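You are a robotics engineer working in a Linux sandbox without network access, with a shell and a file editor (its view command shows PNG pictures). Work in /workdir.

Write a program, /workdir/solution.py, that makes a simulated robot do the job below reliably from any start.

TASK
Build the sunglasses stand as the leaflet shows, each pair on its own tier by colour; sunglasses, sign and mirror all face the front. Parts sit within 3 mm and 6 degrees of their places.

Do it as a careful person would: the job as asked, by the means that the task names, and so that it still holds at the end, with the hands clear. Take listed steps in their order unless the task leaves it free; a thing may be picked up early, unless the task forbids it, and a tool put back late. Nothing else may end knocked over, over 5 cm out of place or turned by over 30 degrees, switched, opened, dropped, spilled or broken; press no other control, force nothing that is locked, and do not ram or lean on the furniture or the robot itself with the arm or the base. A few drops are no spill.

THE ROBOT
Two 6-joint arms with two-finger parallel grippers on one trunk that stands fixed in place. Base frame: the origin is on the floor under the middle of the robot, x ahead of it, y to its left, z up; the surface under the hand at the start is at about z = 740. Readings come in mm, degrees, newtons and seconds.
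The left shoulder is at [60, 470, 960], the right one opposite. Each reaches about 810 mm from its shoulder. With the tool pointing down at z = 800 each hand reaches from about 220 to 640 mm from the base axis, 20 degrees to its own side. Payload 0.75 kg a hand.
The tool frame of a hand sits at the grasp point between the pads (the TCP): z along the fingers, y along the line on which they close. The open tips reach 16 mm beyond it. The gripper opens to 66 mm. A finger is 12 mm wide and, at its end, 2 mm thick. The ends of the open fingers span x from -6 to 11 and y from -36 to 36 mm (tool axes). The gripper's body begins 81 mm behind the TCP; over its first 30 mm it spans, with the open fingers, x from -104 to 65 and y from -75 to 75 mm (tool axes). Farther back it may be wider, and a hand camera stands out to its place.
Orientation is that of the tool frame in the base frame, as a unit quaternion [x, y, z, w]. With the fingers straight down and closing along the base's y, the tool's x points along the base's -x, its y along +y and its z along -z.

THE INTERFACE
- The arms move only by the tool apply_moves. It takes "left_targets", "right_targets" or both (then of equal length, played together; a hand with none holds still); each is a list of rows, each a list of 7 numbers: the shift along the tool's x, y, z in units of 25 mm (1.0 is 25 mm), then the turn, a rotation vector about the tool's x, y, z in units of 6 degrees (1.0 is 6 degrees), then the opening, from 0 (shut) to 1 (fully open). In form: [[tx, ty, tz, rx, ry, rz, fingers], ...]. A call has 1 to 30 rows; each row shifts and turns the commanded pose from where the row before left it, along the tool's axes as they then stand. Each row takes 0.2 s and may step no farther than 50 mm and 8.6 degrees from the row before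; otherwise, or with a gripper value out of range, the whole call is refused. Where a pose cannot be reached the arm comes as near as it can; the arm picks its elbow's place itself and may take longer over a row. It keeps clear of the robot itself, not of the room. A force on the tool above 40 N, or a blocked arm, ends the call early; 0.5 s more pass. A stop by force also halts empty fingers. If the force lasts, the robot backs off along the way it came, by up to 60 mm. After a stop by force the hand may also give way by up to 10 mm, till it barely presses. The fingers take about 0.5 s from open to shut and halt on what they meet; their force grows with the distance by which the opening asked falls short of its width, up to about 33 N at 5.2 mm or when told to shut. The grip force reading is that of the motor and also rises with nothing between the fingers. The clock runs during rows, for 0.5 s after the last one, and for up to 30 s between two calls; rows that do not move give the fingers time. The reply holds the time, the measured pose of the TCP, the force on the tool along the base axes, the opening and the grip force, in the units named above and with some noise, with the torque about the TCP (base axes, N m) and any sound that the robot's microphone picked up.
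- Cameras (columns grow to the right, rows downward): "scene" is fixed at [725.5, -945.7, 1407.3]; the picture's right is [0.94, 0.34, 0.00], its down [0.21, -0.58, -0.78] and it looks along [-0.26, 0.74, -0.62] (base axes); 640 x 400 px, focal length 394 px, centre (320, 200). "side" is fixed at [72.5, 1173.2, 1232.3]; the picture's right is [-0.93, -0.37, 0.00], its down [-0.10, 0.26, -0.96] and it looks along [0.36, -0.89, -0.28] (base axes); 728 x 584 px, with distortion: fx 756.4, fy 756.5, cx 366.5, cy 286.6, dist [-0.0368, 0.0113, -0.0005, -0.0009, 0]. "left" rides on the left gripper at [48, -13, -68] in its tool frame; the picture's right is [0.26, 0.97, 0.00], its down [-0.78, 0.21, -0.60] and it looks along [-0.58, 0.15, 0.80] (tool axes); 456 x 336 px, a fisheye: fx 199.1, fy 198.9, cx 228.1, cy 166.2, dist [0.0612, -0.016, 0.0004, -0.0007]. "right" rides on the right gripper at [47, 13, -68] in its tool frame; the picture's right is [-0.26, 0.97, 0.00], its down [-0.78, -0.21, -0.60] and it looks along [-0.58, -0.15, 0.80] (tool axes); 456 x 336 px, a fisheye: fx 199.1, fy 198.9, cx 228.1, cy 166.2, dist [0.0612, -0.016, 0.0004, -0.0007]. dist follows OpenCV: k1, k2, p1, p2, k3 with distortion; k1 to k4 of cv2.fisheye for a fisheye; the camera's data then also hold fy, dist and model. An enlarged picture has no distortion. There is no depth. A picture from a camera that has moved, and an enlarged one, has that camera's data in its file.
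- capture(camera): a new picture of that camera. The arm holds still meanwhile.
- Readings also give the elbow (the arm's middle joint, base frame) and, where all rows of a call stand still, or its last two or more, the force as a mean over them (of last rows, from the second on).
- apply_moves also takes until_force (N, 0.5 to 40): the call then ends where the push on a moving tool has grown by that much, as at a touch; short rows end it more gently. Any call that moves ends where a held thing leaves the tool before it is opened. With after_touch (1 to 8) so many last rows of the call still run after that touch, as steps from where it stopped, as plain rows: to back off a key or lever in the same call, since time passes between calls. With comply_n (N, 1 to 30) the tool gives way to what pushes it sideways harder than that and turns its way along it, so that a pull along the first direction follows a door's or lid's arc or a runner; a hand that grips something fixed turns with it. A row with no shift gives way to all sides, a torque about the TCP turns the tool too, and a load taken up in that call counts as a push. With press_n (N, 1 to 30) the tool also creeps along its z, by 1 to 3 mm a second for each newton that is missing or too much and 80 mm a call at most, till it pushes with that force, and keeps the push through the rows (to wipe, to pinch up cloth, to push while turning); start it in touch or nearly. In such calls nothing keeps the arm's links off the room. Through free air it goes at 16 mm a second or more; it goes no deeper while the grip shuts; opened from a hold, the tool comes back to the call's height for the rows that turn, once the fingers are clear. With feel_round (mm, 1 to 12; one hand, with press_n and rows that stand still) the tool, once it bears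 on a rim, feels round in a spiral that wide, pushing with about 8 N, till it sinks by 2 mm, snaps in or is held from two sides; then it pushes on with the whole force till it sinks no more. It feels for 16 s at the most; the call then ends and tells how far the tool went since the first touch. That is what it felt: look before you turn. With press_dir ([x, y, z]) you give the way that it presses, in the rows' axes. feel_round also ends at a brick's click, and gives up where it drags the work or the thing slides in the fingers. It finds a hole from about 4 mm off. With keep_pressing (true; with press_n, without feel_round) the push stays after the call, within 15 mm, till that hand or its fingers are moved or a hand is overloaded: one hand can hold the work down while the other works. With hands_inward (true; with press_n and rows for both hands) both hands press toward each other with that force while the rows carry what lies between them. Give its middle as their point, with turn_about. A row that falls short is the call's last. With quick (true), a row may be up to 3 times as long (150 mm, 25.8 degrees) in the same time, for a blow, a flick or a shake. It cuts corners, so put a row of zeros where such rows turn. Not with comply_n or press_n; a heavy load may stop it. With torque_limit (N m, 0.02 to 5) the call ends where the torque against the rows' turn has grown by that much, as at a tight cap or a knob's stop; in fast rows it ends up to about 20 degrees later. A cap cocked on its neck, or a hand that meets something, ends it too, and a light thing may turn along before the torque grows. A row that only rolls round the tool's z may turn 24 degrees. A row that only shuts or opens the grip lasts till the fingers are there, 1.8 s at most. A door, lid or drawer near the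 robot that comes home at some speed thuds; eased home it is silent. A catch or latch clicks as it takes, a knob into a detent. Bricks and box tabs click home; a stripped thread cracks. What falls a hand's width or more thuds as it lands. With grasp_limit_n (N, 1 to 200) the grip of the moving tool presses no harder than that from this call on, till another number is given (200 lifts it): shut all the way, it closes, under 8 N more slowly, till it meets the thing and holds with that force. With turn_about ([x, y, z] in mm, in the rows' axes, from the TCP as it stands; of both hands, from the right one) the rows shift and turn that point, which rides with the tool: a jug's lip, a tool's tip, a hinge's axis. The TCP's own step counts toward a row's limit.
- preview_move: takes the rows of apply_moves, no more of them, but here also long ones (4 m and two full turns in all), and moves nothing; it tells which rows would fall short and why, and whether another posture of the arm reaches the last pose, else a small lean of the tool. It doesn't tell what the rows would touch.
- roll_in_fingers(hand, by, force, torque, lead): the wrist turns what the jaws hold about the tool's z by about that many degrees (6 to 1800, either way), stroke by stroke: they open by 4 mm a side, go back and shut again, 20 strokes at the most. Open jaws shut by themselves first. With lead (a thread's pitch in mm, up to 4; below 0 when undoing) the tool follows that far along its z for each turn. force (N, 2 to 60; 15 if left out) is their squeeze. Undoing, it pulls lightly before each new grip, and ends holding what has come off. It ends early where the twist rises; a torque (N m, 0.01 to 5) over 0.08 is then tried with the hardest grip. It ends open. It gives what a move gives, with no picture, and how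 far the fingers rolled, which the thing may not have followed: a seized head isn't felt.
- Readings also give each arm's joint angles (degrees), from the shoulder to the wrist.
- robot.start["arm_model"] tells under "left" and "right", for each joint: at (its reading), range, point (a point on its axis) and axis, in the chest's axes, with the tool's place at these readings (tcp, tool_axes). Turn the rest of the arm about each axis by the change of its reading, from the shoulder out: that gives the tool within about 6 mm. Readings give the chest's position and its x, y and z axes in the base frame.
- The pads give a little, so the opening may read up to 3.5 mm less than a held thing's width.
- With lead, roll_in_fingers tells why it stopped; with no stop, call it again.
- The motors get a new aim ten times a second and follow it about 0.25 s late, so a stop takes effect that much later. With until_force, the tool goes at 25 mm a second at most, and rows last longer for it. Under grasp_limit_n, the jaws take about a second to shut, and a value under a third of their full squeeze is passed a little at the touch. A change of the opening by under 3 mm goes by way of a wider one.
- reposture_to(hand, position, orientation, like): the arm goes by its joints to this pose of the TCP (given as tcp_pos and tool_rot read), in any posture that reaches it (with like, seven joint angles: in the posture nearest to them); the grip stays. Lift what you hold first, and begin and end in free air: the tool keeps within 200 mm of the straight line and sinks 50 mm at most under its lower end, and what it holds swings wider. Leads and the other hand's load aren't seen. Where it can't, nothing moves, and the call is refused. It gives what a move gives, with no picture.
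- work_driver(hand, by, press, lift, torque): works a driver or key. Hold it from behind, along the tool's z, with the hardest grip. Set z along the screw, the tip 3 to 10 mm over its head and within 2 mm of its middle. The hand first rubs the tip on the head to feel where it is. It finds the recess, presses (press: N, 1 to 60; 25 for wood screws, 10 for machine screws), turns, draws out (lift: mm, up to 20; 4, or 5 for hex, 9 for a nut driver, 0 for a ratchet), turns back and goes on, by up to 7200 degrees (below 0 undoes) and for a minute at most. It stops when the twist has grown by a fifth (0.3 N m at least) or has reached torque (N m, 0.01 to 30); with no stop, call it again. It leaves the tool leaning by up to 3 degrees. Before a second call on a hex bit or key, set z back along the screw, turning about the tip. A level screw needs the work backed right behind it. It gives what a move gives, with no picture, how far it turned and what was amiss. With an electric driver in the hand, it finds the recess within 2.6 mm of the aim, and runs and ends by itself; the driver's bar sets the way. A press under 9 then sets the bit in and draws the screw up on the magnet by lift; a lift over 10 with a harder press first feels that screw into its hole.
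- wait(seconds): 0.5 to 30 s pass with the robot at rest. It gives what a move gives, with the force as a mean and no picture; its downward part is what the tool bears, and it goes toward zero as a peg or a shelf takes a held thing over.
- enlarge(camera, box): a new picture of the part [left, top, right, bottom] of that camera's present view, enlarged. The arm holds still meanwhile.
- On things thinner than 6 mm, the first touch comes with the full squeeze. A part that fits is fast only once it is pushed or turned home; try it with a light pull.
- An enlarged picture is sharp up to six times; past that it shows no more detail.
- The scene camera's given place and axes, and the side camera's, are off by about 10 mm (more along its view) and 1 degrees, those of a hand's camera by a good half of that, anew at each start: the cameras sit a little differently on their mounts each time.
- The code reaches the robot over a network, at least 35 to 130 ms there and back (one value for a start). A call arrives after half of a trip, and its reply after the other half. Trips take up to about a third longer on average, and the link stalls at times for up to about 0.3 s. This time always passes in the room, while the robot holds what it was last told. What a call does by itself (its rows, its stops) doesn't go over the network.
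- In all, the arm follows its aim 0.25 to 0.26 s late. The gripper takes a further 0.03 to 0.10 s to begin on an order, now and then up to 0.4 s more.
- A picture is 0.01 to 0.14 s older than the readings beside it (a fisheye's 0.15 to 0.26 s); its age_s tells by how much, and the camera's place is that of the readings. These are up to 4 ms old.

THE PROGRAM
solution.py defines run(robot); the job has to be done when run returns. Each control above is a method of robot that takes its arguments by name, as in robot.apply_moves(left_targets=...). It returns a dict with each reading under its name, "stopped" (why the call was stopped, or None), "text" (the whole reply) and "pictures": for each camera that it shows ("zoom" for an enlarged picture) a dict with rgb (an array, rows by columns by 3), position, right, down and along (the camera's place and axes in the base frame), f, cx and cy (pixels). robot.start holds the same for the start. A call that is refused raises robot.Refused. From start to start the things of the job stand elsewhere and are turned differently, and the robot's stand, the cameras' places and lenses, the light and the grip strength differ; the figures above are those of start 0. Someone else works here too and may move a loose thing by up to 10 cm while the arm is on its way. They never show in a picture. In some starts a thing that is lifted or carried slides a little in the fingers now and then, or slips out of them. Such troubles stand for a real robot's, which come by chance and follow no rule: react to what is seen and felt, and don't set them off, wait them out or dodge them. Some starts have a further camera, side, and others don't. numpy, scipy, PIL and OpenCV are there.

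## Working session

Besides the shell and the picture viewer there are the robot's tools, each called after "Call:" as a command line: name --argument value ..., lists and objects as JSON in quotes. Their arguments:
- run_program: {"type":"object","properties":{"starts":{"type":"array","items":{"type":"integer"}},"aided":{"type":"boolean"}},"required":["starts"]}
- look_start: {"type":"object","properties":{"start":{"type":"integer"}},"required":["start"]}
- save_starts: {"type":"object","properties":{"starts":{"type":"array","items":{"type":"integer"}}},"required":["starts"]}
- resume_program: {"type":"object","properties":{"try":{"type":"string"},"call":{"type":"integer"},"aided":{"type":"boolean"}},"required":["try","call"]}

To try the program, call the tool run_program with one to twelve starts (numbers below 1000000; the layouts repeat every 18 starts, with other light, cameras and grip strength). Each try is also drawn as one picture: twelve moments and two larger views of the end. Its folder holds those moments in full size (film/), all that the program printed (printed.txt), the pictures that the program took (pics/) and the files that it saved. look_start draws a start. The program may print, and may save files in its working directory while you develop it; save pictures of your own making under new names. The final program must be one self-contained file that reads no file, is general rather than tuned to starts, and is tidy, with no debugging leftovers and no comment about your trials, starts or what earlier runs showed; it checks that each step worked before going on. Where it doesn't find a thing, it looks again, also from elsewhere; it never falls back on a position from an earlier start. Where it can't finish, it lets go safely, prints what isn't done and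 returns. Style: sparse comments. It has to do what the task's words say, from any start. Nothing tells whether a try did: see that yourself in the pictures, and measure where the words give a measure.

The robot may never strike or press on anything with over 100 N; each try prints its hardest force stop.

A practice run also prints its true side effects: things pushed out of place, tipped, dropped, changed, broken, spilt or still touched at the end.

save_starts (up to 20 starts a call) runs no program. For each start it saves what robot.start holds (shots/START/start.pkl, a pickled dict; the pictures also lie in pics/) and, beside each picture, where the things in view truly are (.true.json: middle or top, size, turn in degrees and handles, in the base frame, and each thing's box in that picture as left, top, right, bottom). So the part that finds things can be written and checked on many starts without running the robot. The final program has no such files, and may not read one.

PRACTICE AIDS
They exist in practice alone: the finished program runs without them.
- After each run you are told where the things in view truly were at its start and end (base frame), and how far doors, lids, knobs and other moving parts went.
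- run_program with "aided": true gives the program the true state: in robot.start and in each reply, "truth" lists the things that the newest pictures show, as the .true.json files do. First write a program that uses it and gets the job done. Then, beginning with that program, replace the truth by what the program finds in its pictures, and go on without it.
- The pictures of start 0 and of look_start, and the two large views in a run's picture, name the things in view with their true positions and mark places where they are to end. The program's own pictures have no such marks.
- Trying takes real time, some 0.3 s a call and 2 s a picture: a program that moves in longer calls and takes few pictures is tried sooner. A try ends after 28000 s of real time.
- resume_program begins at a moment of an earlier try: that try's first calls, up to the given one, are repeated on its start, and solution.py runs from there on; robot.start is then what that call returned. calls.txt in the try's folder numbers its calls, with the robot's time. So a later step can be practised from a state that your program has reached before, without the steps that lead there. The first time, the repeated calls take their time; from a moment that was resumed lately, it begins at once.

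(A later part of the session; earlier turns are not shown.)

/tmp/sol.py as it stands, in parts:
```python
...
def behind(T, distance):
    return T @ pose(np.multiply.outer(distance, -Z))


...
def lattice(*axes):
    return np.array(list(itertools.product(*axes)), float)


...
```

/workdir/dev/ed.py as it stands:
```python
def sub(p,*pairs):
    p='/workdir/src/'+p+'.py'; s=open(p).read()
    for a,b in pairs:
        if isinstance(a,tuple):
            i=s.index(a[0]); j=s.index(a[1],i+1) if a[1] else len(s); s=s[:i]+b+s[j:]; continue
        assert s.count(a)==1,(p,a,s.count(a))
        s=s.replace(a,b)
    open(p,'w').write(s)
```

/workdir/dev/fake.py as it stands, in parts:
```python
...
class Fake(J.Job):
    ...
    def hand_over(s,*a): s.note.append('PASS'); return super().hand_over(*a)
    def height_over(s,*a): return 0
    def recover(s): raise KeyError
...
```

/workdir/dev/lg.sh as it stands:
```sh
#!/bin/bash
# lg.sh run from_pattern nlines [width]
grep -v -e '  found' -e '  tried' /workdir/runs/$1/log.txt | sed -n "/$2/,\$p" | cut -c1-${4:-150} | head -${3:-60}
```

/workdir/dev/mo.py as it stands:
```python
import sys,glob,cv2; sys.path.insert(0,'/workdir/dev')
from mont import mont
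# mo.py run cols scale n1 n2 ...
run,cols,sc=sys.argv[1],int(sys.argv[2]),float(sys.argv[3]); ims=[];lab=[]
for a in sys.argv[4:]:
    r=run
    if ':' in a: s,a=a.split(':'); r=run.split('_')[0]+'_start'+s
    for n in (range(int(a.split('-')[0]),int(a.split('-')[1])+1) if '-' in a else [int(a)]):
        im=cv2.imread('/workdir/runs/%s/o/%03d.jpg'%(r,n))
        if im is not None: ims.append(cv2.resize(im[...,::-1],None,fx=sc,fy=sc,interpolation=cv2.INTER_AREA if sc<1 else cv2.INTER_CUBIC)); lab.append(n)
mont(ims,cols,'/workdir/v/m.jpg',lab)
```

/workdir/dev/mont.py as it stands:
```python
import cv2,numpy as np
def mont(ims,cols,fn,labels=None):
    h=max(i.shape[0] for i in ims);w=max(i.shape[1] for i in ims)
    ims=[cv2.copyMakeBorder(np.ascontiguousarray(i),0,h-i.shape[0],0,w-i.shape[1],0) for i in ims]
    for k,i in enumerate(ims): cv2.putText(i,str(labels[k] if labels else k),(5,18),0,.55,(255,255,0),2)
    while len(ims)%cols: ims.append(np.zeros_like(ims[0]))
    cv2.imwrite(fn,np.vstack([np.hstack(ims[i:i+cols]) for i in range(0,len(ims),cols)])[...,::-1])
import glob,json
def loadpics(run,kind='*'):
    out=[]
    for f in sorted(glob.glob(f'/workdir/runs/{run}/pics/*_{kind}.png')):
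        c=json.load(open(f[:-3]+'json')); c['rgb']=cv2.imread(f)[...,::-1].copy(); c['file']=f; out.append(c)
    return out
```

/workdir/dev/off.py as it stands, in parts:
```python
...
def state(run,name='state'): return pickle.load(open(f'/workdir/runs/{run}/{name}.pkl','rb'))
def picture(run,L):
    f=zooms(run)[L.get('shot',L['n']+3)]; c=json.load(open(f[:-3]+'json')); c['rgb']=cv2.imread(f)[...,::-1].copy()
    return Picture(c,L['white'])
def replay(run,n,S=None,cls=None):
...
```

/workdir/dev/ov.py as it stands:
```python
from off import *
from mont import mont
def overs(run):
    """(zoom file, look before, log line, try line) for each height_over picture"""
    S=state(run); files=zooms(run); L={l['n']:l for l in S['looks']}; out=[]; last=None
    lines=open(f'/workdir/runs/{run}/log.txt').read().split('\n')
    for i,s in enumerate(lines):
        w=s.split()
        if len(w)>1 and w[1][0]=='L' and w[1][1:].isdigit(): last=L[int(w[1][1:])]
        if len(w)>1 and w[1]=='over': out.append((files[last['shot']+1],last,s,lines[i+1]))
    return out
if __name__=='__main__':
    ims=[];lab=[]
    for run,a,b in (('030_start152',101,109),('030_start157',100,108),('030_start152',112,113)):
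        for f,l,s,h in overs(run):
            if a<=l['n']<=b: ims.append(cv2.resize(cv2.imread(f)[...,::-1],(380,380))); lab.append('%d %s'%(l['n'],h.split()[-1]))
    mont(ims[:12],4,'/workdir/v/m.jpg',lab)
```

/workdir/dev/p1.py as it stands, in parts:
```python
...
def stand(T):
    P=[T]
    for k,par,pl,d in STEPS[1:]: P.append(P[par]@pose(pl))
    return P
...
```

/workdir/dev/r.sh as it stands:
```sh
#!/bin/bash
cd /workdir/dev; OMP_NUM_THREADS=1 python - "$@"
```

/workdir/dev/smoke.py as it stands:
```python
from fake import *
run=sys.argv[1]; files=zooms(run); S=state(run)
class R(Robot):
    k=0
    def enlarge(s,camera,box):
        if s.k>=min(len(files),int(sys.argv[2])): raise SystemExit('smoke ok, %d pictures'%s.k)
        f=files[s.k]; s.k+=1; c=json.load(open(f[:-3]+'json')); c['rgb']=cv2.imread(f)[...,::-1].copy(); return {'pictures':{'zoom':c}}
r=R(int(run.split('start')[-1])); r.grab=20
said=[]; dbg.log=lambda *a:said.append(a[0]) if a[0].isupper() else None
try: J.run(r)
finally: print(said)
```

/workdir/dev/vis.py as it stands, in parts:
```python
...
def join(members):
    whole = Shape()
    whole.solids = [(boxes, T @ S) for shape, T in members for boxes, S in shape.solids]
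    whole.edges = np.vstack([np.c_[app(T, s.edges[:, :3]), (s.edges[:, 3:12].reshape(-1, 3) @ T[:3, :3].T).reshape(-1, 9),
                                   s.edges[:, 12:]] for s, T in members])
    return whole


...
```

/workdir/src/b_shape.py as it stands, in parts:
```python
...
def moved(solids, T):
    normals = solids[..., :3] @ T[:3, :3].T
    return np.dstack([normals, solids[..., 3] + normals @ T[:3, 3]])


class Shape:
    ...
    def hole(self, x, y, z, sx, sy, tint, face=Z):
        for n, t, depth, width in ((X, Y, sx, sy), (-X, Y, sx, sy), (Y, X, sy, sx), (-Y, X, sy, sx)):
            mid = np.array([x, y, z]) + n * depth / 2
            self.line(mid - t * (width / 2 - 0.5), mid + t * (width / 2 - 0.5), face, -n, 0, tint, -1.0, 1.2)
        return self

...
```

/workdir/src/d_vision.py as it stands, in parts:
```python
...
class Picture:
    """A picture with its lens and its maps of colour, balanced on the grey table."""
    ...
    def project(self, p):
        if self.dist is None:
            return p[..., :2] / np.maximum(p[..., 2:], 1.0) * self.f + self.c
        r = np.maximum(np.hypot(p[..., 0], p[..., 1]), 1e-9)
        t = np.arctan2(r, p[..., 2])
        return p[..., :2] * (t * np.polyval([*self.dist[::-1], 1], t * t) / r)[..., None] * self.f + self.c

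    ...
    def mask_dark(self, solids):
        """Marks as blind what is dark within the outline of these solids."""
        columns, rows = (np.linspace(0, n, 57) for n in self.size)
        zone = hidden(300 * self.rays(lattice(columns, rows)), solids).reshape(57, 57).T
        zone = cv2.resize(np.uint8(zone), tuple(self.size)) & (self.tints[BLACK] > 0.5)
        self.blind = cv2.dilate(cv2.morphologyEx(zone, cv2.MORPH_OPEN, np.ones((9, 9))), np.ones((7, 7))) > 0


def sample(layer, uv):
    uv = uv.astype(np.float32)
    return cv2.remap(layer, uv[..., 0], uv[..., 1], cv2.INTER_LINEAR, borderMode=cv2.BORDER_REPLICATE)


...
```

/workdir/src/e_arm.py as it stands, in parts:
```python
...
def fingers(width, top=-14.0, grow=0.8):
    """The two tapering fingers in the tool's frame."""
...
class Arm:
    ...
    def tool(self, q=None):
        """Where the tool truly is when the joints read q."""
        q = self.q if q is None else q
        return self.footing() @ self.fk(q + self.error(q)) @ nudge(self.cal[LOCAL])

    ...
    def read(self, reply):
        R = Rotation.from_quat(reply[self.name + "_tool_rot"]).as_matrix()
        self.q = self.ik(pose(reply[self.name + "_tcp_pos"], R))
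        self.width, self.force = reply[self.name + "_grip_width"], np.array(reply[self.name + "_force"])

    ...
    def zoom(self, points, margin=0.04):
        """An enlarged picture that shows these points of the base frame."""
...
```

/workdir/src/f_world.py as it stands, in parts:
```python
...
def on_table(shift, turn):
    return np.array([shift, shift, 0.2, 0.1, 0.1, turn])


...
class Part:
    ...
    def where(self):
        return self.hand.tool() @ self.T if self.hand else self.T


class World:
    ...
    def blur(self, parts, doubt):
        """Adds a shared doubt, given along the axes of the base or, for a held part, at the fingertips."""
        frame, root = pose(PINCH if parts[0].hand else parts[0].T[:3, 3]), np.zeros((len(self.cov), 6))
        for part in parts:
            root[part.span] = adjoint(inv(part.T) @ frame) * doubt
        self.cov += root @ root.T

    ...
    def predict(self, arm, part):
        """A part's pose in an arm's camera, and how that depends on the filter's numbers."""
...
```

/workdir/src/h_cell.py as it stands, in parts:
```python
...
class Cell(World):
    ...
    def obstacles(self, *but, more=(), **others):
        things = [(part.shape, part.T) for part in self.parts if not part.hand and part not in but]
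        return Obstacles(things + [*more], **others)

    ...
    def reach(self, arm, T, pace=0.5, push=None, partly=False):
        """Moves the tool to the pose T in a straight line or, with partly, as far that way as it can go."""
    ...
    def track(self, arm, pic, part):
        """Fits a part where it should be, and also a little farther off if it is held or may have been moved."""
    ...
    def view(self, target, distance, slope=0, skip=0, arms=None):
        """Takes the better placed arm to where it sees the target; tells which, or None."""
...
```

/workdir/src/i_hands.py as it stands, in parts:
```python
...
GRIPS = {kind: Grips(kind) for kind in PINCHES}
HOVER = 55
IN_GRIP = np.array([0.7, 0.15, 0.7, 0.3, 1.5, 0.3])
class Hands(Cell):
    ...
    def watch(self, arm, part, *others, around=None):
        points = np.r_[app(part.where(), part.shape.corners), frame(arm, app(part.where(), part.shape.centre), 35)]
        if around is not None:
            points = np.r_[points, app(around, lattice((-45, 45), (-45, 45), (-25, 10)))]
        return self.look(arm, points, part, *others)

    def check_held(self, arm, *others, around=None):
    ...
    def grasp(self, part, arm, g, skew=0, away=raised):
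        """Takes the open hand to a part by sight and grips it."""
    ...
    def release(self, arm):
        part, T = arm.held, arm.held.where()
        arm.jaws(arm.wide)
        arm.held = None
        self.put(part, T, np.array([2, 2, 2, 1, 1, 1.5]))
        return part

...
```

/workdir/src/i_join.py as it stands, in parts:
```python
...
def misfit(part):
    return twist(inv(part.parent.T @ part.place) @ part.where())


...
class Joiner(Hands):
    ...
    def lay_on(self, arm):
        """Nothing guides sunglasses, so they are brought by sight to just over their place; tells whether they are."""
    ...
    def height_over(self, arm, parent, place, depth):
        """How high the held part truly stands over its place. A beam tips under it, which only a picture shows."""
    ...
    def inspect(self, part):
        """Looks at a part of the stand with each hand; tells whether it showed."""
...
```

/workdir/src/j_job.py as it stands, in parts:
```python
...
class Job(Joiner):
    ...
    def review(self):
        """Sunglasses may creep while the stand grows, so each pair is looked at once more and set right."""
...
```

```bash
cd /workdir; cat > dev/ov4.py <<'EOF'
from ov import *
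def measure(pic,T):
    def light(xs,z): return sample(pic.colour,pic.project(app(T,lattice(xs,(-1,0,1),(z,))))[None])[0,:,0]
    return max(np.percentile(light(np.linspace(-6,6,13),z),(10,50)).mean() for z in (9.3,8))/np.median(light((-13,-11.5,11.5,13),10))
def crop(pic,T): return np.uint8(255*(sample(pic.rgb,pic.project(app(T,lattice(np.linspace(-16,16,90),np.linspace(-9,9,50),(10,)))).reshape(90,50,2))/255.)**.6)
rows=[]
for run in sorted(os.path.basename(d) for d in glob.glob('/workdir/runs/03*')+glob.glob('/workdir/runs/028*')+glob.glob('/workdir/runs/027*')):
    if not os.path.exists(f'/workdir/runs/{run}/state.pkl'): continue
    S=state(run); L={l['n']:l for l in S['looks']}
    if 'shot' not in S['looks'][0]: continue
    for f,l,s,h in overs(run):
        k,T,_,_,_=[p for p in l['parts'] if p[2]][0]
        c=json.load(open(f[:-3]+'json')); c['rgb']=cv2.imread(f)[...,::-1].copy(); pic=Picture(c,l['white'])
        Tc=inv(l['C'])@T; sc=moved(fingers(l['width'],-38).screen,inv(l['eye']))
        pic.mask_dark(moved(fingers(l['width'],-60,3).screen,inv(l['eye'])))
        fit=Fit(pic,SHAPES[k],Tc,np.diag(np.array([1,.3,1,.6,1.5,.5])**2),sc)
        if fit.good: Tc=fit.T
        rows.append((k,'held',measure(pic,Tc),crop(pic,Tc),run[-3:],l['n']))
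    lines=open(f'/workdir/runs/{run}/log.txt').read().split('\n')
    for s in lines:
        w=s.split()
        if len(w)>1 and w[1][0]=='L' and w[1][1:].isdigit(): l=L[int(w[1][1:])]
        if len(w)>3 and w[1]=='RESULT' and w[3]=='bar':
            k=w[2]+' bar'; T=max([p[1] for p in l['parts'] if p[0]==k and p[3]],key=lambda T:T[2,3]); pic=picture(run,l); Tc=inv(l['C'])@T
            rows.append((k,'free',measure(pic,Tc),crop(pic,Tc),run[-3:],l['n']))
ims=[];lab=[]
for k,lo,hi in(('temple bar',.12,.7),('grooved bar',.3,1.5)):
  for m in('held','free'):
    R=sorted([r for r in rows if r[:2]==(k,m)],key=lambda r:r[2]); print(k,m,' '.join('%.2f'%r[2] for r in R))
    for r in [r for r in R if lo*(m=='held')<r[2]<hi][:24]: ims.append(r[3]); lab.append('%.2f'%r[2])
    while len(ims)%24: ims.append(0*ims[0]); lab.append('')
mont(ims,24,'/workdir/v/m.jpg',lab)
EOF
cd dev; time python ov4.py
```

```text
temple bar held 0.05 0.05 0.06 0.07 0.09 0.10 0.12 0.12 0.16 0.20 0.21 0.23 0.23 0.25 0.26 0.47 0.58 0.59 0.62 0.65 0.65 0.66 0.67 0.67 0.69 0.70 0.71 0.72 0.73 0.74 0.75 0.76 0.76 0.76 0.77 0.77 0.78 0.79 0.80 0.80 0.80 0.81 0.81 0.81 0.82 0.82 0.82 0.84 0.86 0.86 0.86 0.87 0.87 0.88 0.90 0.90 0.92 0.92 0.93 0.93 0.93 0.94 0.94 0.95 0.97 0.98 0.98 1.01 1.02 1.02 1.08 1.14
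temple bar free 0.09 0.10 0.11 0.12 0.13 0.75 0.83 0.84 0.84 0.84 0.85 0.85 0.85 0.85 0.86 0.87 0.89 0.89 0.90 0.90 0.91 0.91 0.92 0.93 0.93 0.95 0.95 0.95 0.97 0.97 0.97 0.98 0.99 0.99 0.99 0.99 1.00 1.00 1.00 1.00 1.01 1.01 1.01 1.01 1.02 1.02 1.02 1.02 1.02 1.02 1.03 1.03 1.04 1.04 1.05 1.05 1.05 1.07 1.14
grooved bar held 0.05 0.06 0.06 0.06 0.07 0.08 0.12 0.16 0.22 0.40 0.42 0.50 0.58 0.62 0.86 0.87 0.87 0.88 0.92 0.95 0.96 0.96 0.99 0.99 1.05 1.14 1.21 1.26 1.27 1.34 1.37 1.42 1.45 1.48 1.49 1.50 1.53 1.57 1.59 1.60 1.60 1.61 1.62 1.63 1.63 1.64 1.67 1.71 1.71 1.72 1.73 1.74 1.75 1.75 1.75 1.77 1.78 1.79 1.83 1.88 1.90 1.92 1.98 1.99 2.09 2.13 2.14 2.17 2.19 2.25 2.32 2.34 2.42 2.48
grooved bar free 0.10 0.22 0.90 1.05 1.27 1.30 1.47 1.52 1.53 1.54 1.56 1.56 1.58 1.59 1.59 1.62 1.62 1.62 1.63 1.65 1.66 1.68 1.69 1.70 1.70 1.70 1.72 1.73 1.74 1.74 1.76 1.76 1.79 1.81 1.81 1.83 1.85 1.88 1.89 1.90 1.90 1.93 1.95 1.96 1.99 1.99 2.03 2.05 2.06 2.06 2.11 2.22 2.24
real	0m13.657s
user	0m11.826s
sys	0m0.364s
```

View /workdir/v/m.jpg

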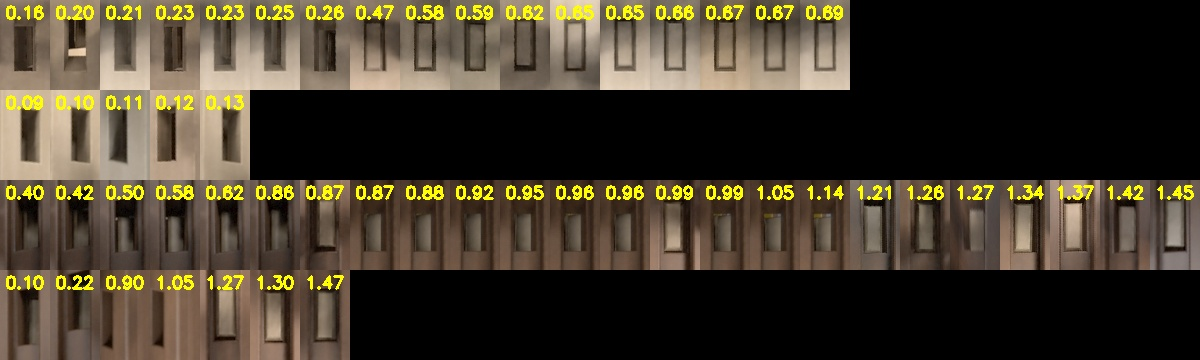

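```bash
cd /workdir/dev; python - <<'EOF'
s=open('ov4.py').read()
s=s.replace("""    return max(np.percentile(light(np.linspace(-6,6,13),z),(10,50)).mean() for z in (9.3,8))/np.median(light((-13,-11.5,11.5,13),10))""",
"""    return max(min(np.median(light(end*np.array([4.5,5.5,6.5]),z))/np.median(light(end*np.array([10.5,11.5,12.5]),10)) for end in(1,-1)) for z in (9.3,8))""")
open('ov4.py','w').write(s)
EOF
python ov4.py
```

```text
temple bar held 0.07 0.08 0.08 0.09 0.12 0.14 0.15 0.15 0.15 0.18 0.19 0.19 0.20 0.25 0.31 0.50 0.51 0.53 0.62 0.64 0.67 0.69 0.70 0.70 0.73 0.74 0.74 0.75 0.76 0.77 0.77 0.77 0.78 0.80 0.81 0.81 0.82 0.82 0.82 0.83 0.83 0.83 0.84 0.84 0.84 0.84 0.85 0.85 0.86 0.86 0.86 0.86 0.88 0.90 0.90 0.91 0.92 0.92 0.94 0.94 0.94 0.95 0.95 0.95 0.95 0.95 0.96 0.96 0.96 0.97 0.97 0.98
temple bar free 0.10 0.12 0.12 0.19 0.20 0.82 0.82 0.83 0.84 0.84 0.84 0.85 0.86 0.87 0.87 0.87 0.88 0.91 0.91 0.91 0.91 0.92 0.92 0.93 0.93 0.95 0.95 0.95 0.95 0.96 0.96 0.96 0.96 0.97 0.97 0.97 0.97 0.97 0.97 0.98 0.98 0.99 0.99 0.99 0.99 0.99 0.99 0.99 0.99 0.99 0.99 0.99 1.00 1.01 1.02 1.02 1.03 1.03 1.04
grooved bar held 0.02 0.03 0.05 0.05 0.05 0.05 0.06 0.07 0.07 0.09 0.22 0.22 0.35 0.37 0.56 0.68 0.70 0.72 0.74 0.75 0.81 0.81 0.81 0.87 1.18 1.19 1.25 1.31 1.32 1.34 1.35 1.37 1.39 1.42 1.43 1.43 1.43 1.44 1.46 1.48 1.48 1.51 1.53 1.54 1.57 1.58 1.60 1.60 1.61 1.63 1.64 1.66 1.67 1.69 1.69 1.70 1.70 1.71 1.72 1.73 1.73 1.74 1.78 1.81 1.85 1.89 1.95 2.04 2.05 2.06 2.10 2.13 2.16 2.28
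grooved bar free 0.07 0.91 0.97 1.11 1.33 1.45 1.45 1.46 1.50 1.55 1.59 1.59 1.59 1.59 1.61 1.62 1.63 1.64 1.65 1.66 1.67 1.67 1.68 1.68 1.70 1.71 1.71 1.74 1.77 1.77 1.78 1.78 1.79 1.80 1.80 1.80 1.81 1.81 1.82 1.83 1.85 1.85 1.87 1.90 1.93 1.98 1.98 2.00 2.00 2.02 2.06 2.07 2.17
```

View /workdir/v/m.jpg

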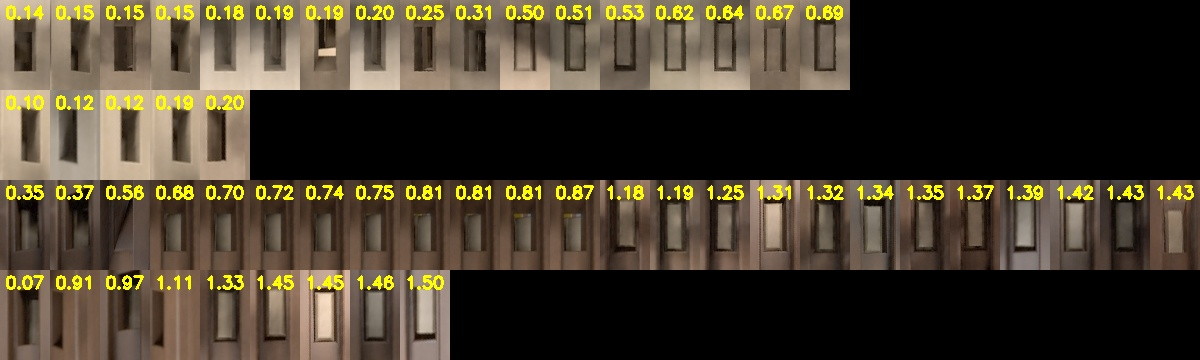

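```bash
cd /workdir; dev/r.sh <<'EOF'
from ed import sub
sub('d_vision',("""        needed = max(0.38 if reach > 20 else 0.3, 0.08 * self.strain)
""","""        needed = np.clip(0.27 + 0.055 * self.strain + (self.fill < 0.65), 0.3, 0.38) if reach > 20 else 0.3
        needed = max(needed, 0.08 * self.strain)
"""))
sub('i_join',(("    def height_over(","    def press_home"),'''    def tenon_shows(self, arm, bar):
        """Whether a tenon fills the bar's hole. The readings cannot tell, as the beam tips under a bar that sits on it."""
        pic = arm.zoom(app(bar.where(), lattice((-45, 45), (-25, 25), (0, 15))))
        self.age(arm)
        self.blur([bar], IN_GRIP)
        self.track(arm, pic, bar)
        T = self.predict(arm, bar)[0]

        def light(x, z):
            points = app(T, lattice((x - 1, x, x + 1), (-1, 0, 1), (z,)))
            return np.median(sample(pic.colour, pic.project(points)[None])[..., 0]) + 1e-3
        ratio = max(min(light(5.5 * end, z) / light(11.5 * end, 10) for end in (1, -1)) for z in (9.3, 8))
        dbg.log("  tenon %.2f" % ratio)  #D
        return ratio > TENON_LIGHT[bar.kind]

'''),
("""        height = self.height_over(arm, parent, place, depth) if "bar" in part.kind else misfit(part)[2]
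        dbg.log("  home %.1f" % height)  #D
        return height < 4
""","""        dbg.log("  home %.1f" % misfit(part)[2])  #D
        return self.tenon_shows(arm, part) if "bar" in part.kind else misfit(part)[2] < 4
"""),
("""

def play_of""","""
TENON_LIGHT = {"temple bar": 0.4, "grooved bar": 1.05}  # the least brightness of a tenon's top against the bar's own


def play_of"""),
('''def seated(part, depth):''','''def seated(part, depth, slack=1.6):'''),
("norm(miss[:2]) < 1.7 and","norm(miss[:2]) < slack and"),
("""            if seen and part.score > 0.72 * min(score, 0.6) and seated(part, depth):
""","""            clear = seen and (depth > 30 or part.score > 0.72 * min(score, 0.6))
            if clear and seated(part, depth) and ("bar" not in part.kind or self.tenon_shows(arm, part)):
"""),
(("    def inspect(","    def find_stand"),'''    def inspect(self, part):
        """Looks at a part of the stand from several sides; tells whether it showed."""
        seen = 0
        self.blur([part], on_table(2, 1))
        for slope, skip, arm in itertools.product((60, 35), (0, 3), self.arms):
            if seen < 2 and self.view(app(part.T, 25 * Z), 210, slope, skip, [arm]):
                seen += part in self.watch(arm, part, part.parent)
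        dbg.log("INSPECT", part.kind, seen, misfit(part))  #D
        return seen > 0

    def reseat(self, part):
        """Grips sunglasses that have crept and lays them anew; tells whether a hand could get at them."""
        grips = GRIPS[part.kind]
        costs = self.costs(part.kind, part.T, self.obstacles(part), only=grips.widths > 5, away=behind)
        if np.isinf(costs.min()):
            return False
        a, g = np.argwhere(costs == costs.min())[0]
        dbg.log("RESEAT", part.kind, costs.min())  #D
        arm = self.arms[a]
        self.grasp(part, arm, g, away=behind)
        try:
            self.check_held(arm, part.parent)
            self.lay_on(arm)
        finally:
            self.release(arm)
            self.reach(arm, behind(arm.tool(), HOVER), 0.3, partly=True)
        return True

'''))
sub('j_job',(("    def review(","    def put_away"),'''    def review(self):
        """Sunglasses may creep while the stand grows, so each pair is looked at once more; tells what is amiss."""
        faults = []
        for part in [part for part in self.stand[::-1] if "sunglasses" in part.kind]:
            for attempt in range(4):
                seen = self.inspect(part)
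                if not seen or seated(part, 5, 2.1) or attempt == 3 or not self.reseat(part):
                    break
            if not (seen and seated(part, 5, 3)):
                faults.append("the %s do not lie right" % part.kind)
        return ", ".join(faults)

'''),
("""        self.review()
""","""        return self.review()
"""))
EOF
sed -i 's/def height_over(s,\*a): return 0/def tenon_shows(s,*a): return True/' dev/fake.py; grep -n "TENON_LIGHT" -B4 -A2 src/i_join.py | head -12; for r in 151 155; do grep -v -e '  found' -e '  tried' runs/030_start$r/log.txt | grep -E 'PASS|GRASP (sign|mirror)|try |home|RESULT' | awk '/GRASP (sign|mirror)/{p=1} p{print} /RESULT (sign|mirror)/{p=0}' | cut -c1-130 | grep -v -e 'RESULT' | tail -22; echo; done
```

```text
4-
5-PLAY = {"beam": (0.3, 0.3, 0.1, 0.15, 0.15, 1.3), "sign": (0.3, 0.3, 0.2, 1.5, 0.3, 0.3),
6-        "mirror": (0.3, 0.3, 0.2, 1.5, 0.3, 0.6), "sunglasses": (1, 1, 0.3, 0.4, 0.4, 0.8)}
7-
8:TENON_LIGHT = {"temple bar": 0.4, "grooved bar": 1.05}  # the least brightness of a tenon's top against the bar's own
9-
10-
--
123-            points = app(T, lattice((x - 1, x, x + 1), (-1, 0, 1), (z,)))
124-            return np.median(sample(pic.colour, pic.project(points)[None])[..., 0]) + 1e-3
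125-        ratio = max(min(light(5.5 * end, z) / light(11.5 * end, 10) for end in (1, -1)) for z in (9.3, 8))
126-        dbg.log("  tenon %.2f" % ratio)  #D
  64 GRASP sign left 21 [613.5 265.  757.9] tilt 9.0 skew 0 at [ 0.  0. 19.]
 229 GRASP sign left 105 [614.6 264.7 758.1] tilt 45.0 skew 0 at [31.  0. 17.]
 244 PASS sign left 26 gap 19.0 [370.1 115.2 987.3] at [ 0.  0. 19.]
 280   home 0.8
 280   try 0 True [0. 0.] [0. 0.]
 837 GRASP mirror left 95 [640.4 223.2 758. ] tilt 27.0 skew 0 at [36.  0. 46.]
 847 PASS mirror left 25 gap 25.0 [ 262.3  -61.3 1078.1] at [ 0.  0. 50.]
 903   try 0 False [0. 0.] [0. 0.]
 932   try 1 False [0. 0.] [0. 0.]
 962   try 2 False [0. 0.] [0. 0.]
 994   try 3 False [-0.3 -1. ] [-0.3 -1. ]
1032   home 1.6
1032   try 4 True [0.3 1.3] [0.3 1.3]

 251 GRASP sign left 62 [468.7 345.6 757.7] tilt 18.0 skew 0 at [ 0.  0. 19.]
 263 PASS sign left 164 gap 20.0 [ 301.1   36.1 1016.4] at [31.  0. 17.]
 279 PASS sign right 150 gap 37.0 [ 314.6 -182.1  980.4] at [-26.   -2.5   9. ]
 298 PASS sign left 30 gap 19.0 [ 359.2   36.4 1036.8] at [ 0.  0. 19.]
 334   home 0.1
 334   try 0 True [0. 0.] [0. 0.]
 900 GRASP mirror left 65 [517.3 354.9 757.9] tilt 45.0 skew 0 at [ 0.  0. 50.]
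 951   home -0.4
 951   try 0 True [0. 0.] [0. 0.]
```

```bash
cd /workdir; dev/lg.sh 030_start151 'PASS mirror' 200 130 | grep -v CHECK | sed -n '8,44p'; dev/lg.sh 030_start151 'PASS mirror' 200 130 | grep -v CHECK | grep -B14 'try 4'
```

```text
 876 L179 r mirror[0.51 0.50 0.95 n65 s0.5] cap[0.71 0.51 0.97 n83 s0.3] !post[0.00 0.00 0.00 n0 s0.0] pink[0.59 0.57 0.67 n323 s1
 877   carry   [ 1.1 -1.   1.2 -0.2  0.3 -0.5] [ 2.1 11.3  3.2]
 878   carry   [-0.2 -1.1  0.2 -0.2  0.1 -0.2] [ 2.5 11.2  3.7]
 878   wider mirror [ 2.7  5.5  0.7  5.3 -1.  -0.2] 0.50 67
 879 L180 r mirror[0.70 0.50 0.93 n57 s3.6] !cap[0.00 0.00 0.00 n0 s0.0] !post[0.00 0.00 0.00 n0 s0.0] pink[0.59 0.56 0.79 n176 s1
 881   carry   [ 0.6 -0.2 -1.  -0.1  0.2 -0.2] [0.2 9.1 0.9]
 882   carry   [ 0.6 -0.1 -0.5 -0.1  0.2 -0.2] [1.4 8.  1.2]
 883   carry T [ 0.7  0.4  2.1  0.2 -0.1 -0.1] [0.7 7.5 1.6]
 887   carry T [ 0.3  1.7  2.9  0.5 -0.2  0.1] [-0.6 -5.6  0.2]
 895   carry T [ 0.5  0.6  2.7  0.4 -0.4  0. ] [-1.4 -6.7  0.7]
 898   carry T [ 0.2  0.4  2.5  0.4 -0.4 -0.1] [-1.5 -6.7 -0.2]
 903   carry T [ 1.1  0.2  5.3  0.3 -0.7  0. ] [-1.2 -8.6  0. ]
 903   try 0 False [0. 0.] [0. 0.]
 906   carry   [ 1.1 -0.5 -1.1 -0.3 -0.2  0.1] [ -1.4 -10.1  -5.1]
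 907 L181 r mirror[0.67 0.50 0.94 n52 s0.6] !cap[0.00 0.00 0.00 n0 s0.0] !post[0.00 0.00 0.00 n0 s0.0] pink[0.57 0.53 0.56 n130 s0
 910   carry   [-0.6  1.2 -0.  -0.   0.2 -0.1] [1.7 7.2 0. ]
 910   carry   [-0.4 -0.1  0.1 -0.1  0.1  0.1] [1.8 8.3 0.8]
 912   carry T [ 1.6  1.3  2.7  0.4 -0.5 -0. ] [-0.7 -0.1  4.8]
 916   carry T [ 0.3  2.6  3.8  0.7 -0.3  0.2] [-0.5 -3.7  1.8]
 924   carry T [ 1.3  1.4  3.4  0.5 -0.6 -0. ] [-0.7 -6.8  1.1]
 927   carry T [ 1.7  0.2  3.3  0.4 -0.4 -0. ] [-0.2 -8.3 -0.9]
 932   carry T [ 1.3  0.3  6.6  0.5 -1.2 -0.1] [-0.9 -7.9  0.6]
 932   try 1 False [0. 0.] [0. 0.]
 935   carry   [ 0.5  0.6  0.2 -0.1 -0.2  0.1] [-1.9 -9.6 -3.9]
 936 L182 r mirror[0.68 0.50 0.92 n53 s0.3] !cap[0.00 0.00 0.00 n0 s0.0] !post[0.00 0.00 0.00 n0 s0.0] pink[0.59 0.55 0.57 n138 s0
 939   carry   [ 0.4 -0.2  0.8 -0.1  0.  -0.2] [0.7 8.  2.1]
 940   carry   [ 0.5  0.7  1.2  0.1 -0.  -0. ] [1.1 8.2 1.1]
 941   carry T [ 1.4  2.1  3.   0.4 -0.5  0.3] [-0.5  2.   5.9]
 946   carry T [ 1.1  2.3  4.4  1.  -0.7  0.2] [-1.1 -6.1  0.8]
 955   carry T [ 1.   1.5  3.8  0.5 -0.6 -0.1] [-0.3 -6.3  0.2]
 958   carry T [ 0.6  0.   3.9  0.6 -0.5 -0. ] [-0.1 -6.8  1.1]
 962   carry T [ 0.5  0.4  6.8  0.4 -0.9  0. ] [-2.  -7.6  0.7]
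 962   try 2 False [0. 0.] [0. 0.]
 965   carry   [ 0.5 -0.4  0.1 -0.1 -0.1 -0. ] [-2.6 -9.9 -5.4]
 966 L183 r mirror[0.66 0.50 0.92 n53 s0.3] !cap[0.00 0.00 0.00 n0 s0.0] !post[0.00 0.00 0.00 n0 s0.0] pink[0.59 0.54 0.55 n133 s0
 969   carry   [-0.5  1.1 -0.5  0.1  0.1 -0.2] [0.7 8.5 0.8]
 970   carry   [0.  0.8 0.2 0.1 0.1 0. ] [0.3 8.7 0.6]
 994   try 3 False [-0.3 -1. ] [-0.3 -1. ]
 998 L184 r mirror[0.68 0.50 0.91 n46 s0.3] cap[0.70 0.55 0.94 n39 s0.6] !post[0.00 0.00 0.00 n0 s0.0] pink[0.51 0.47 0.78 n236 s0
 999   carry   [ 1.8 -0.5 -0.8  0.1 -0.4 -0.1] [-2.3 -9.1 -3.9]
1000   carry   [-0.4  0.3  0.9  0.1 -0.  -0. ] [ 1.7 11.5  3.7]
1001 L185 r mirror[0.65 0.50 0.95 n52 s0.3] !cap[0.00 0.00 0.00 n0 s0.0] !post[0.00 0.00 0.00 n0 s0.0] pink[0.59 0.55 0.52 n137 s0
1004   carry   [-1.3  0.4 -0.6 -0.   0.1 -0.3] [1.5 8.6 1.2]
1004   carry   [-0.6  0.3 -0.   0.1  0.3  0. ] [1.6 8.  1.4]
1006   carry T [ 2.1  2.1  3.9  0.7 -0.6 -0. ] [0.  3.1 5.8]
1011   carry T [-0.8  0.6  0.5  0.3 -0.2  0.4] [ 0.1 -5.4 -0.2]
1019   carry T [ 0.4  0.4 -0.6 -0.2 -0.1 -0. ] [-1.2 -7.6 -2.5]
1022   carry T [ 0.2 -0.3 -0.2  0.  -0.  -0.1] [-0.9 -8.6 -2.9]
1027   carry T [-0.5  1.  -0.  -0.2 -0.3  0.1] [-1.7 -6.1 -1.6]
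1032   carry T [ 1.  -0.1  1.6  0.  -0.4 -0.1] [-1.2 -6.6 -2. ]
1032   home 1.6
1032   try 4 True [0.3 1.3] [0.3 1.3]
```

```bash
cd /workdir; python dev/mo.py 030_start151 4 0.8 177 178 179 180
```

```text
(no output)
```

View /workdir/v/m.jpg

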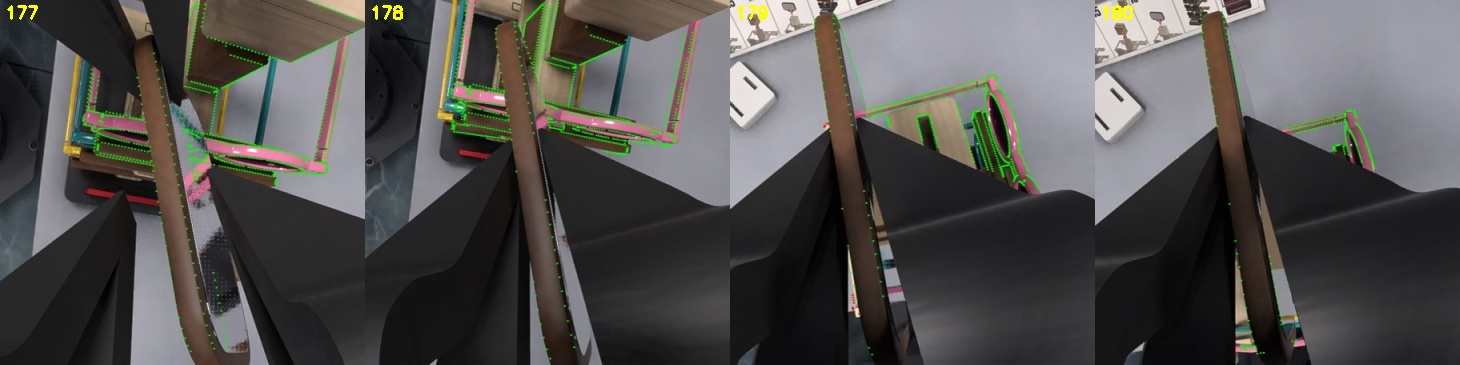

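```bash
cd /workdir; cat runs/030*/log.txt | grep -A1 'wider' | grep -v '^--' | awk '/wider/{w=$0; getline n; split(n,a,"]"); if(n ~ / L[0-9]+ /) print substr(w,14), "=>", substr(a[1],index(a[1],"[")+1)}' | grep -v False | awk '{s=$NF; sub("s","",s); if (s+0>1.9) print}' | sort | cut -c1-120; cat runs/030*/log.txt | grep -c wider
```

```text
cap [ 0.1  0.4 -4.1  1.5 -0.3 -0. ] 0.50 171 => 0.71 0.58 0.96 n170 s2.5
mirror [ 2.7  5.5  0.7  5.3 -1.  -0.2] 0.50 67 => 0.70 0.50 0.93 n57 s3.6
sign [ 0.1 -3.6 -0.4 -7.2  0.4 -0.1] 0.49 94 => 0.79 0.50 0.76 n79 s4.5
sign [1.9 0.  1.1 0.2 1.2 0. ] 0.78 109 => 0.81 0.34 0.97 n111 s2.8
23
```

```bash
cd /workdir; dev/r.sh <<'EOF'
from ed import sub
sub('f_world',("def on_table(","def on_table("))
sub('h_cell',("""            self.blur([part], SLID * (1 if fit.good else 3) if part.hand else on_table(9, 7))
            wider = self.fit(arm, pic, part)
            better = wider.score * wider.n > 1.02 * fit.score * fit.n + 2 if fit.good else wider.score > 0.42
            if wider.good and better:
""","""            slid = SLID * (np.array([3, 1, 3, 1, 3, 1]) if fit.weakest < 0.2 else 1) if fit.good else 3 * SLID
            self.blur([part], slid if part.hand else on_table(9, 7))
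            wider = self.fit(arm, pic, part)
            better = wider.score * wider.n > 1.02 * fit.score * fit.n + 2 and wider.strain < 3
            if wider.good and (better if fit.good else wider.score > 0.42):
"""))
EOF
cd dev; python smoke.py 030_start160 25 && python fake.py "[16]" | cut -c1-100; cd ..; rm -rf bak_ctx9b; cp -r src bak_ctx9b
```

```text
['MOUNT', 'MOUNT']
smoke ok, 25 pictures
```

```bash
cd /workdir/dev; python fake.py "[16]" | cut -c1-100; ./r.sh <<'EOF'
from ov import *
import j_job as J
run='030_start152'
for f,l,s,h in overs(run)[4:9]:
    W,arm,pic=replay(run,l['n'],cls=J.Job); c=json.load(open(f[:-3]+'json')); c['rgb']=cv2.imread(f)[...,::-1].copy(); p=Picture(c,l['white']); arm.zoom=lambda *a:p
    print(l['n'],W.tenon_shows(arm,arm.held))
EOF
```

```text
16 cpu 26 robot 1086 picks 25 [330.  -2.]  (teL0) (poR0) plR27 siL18 beR0 tbR-27 gbR27 yeL9 poL0 beR
  tenon 0.84
104 True
  tenon 0.08
105 False
  tenon 0.82
107 True
  tenon 0.84
108 True
  tenon 0.09
109 False
```

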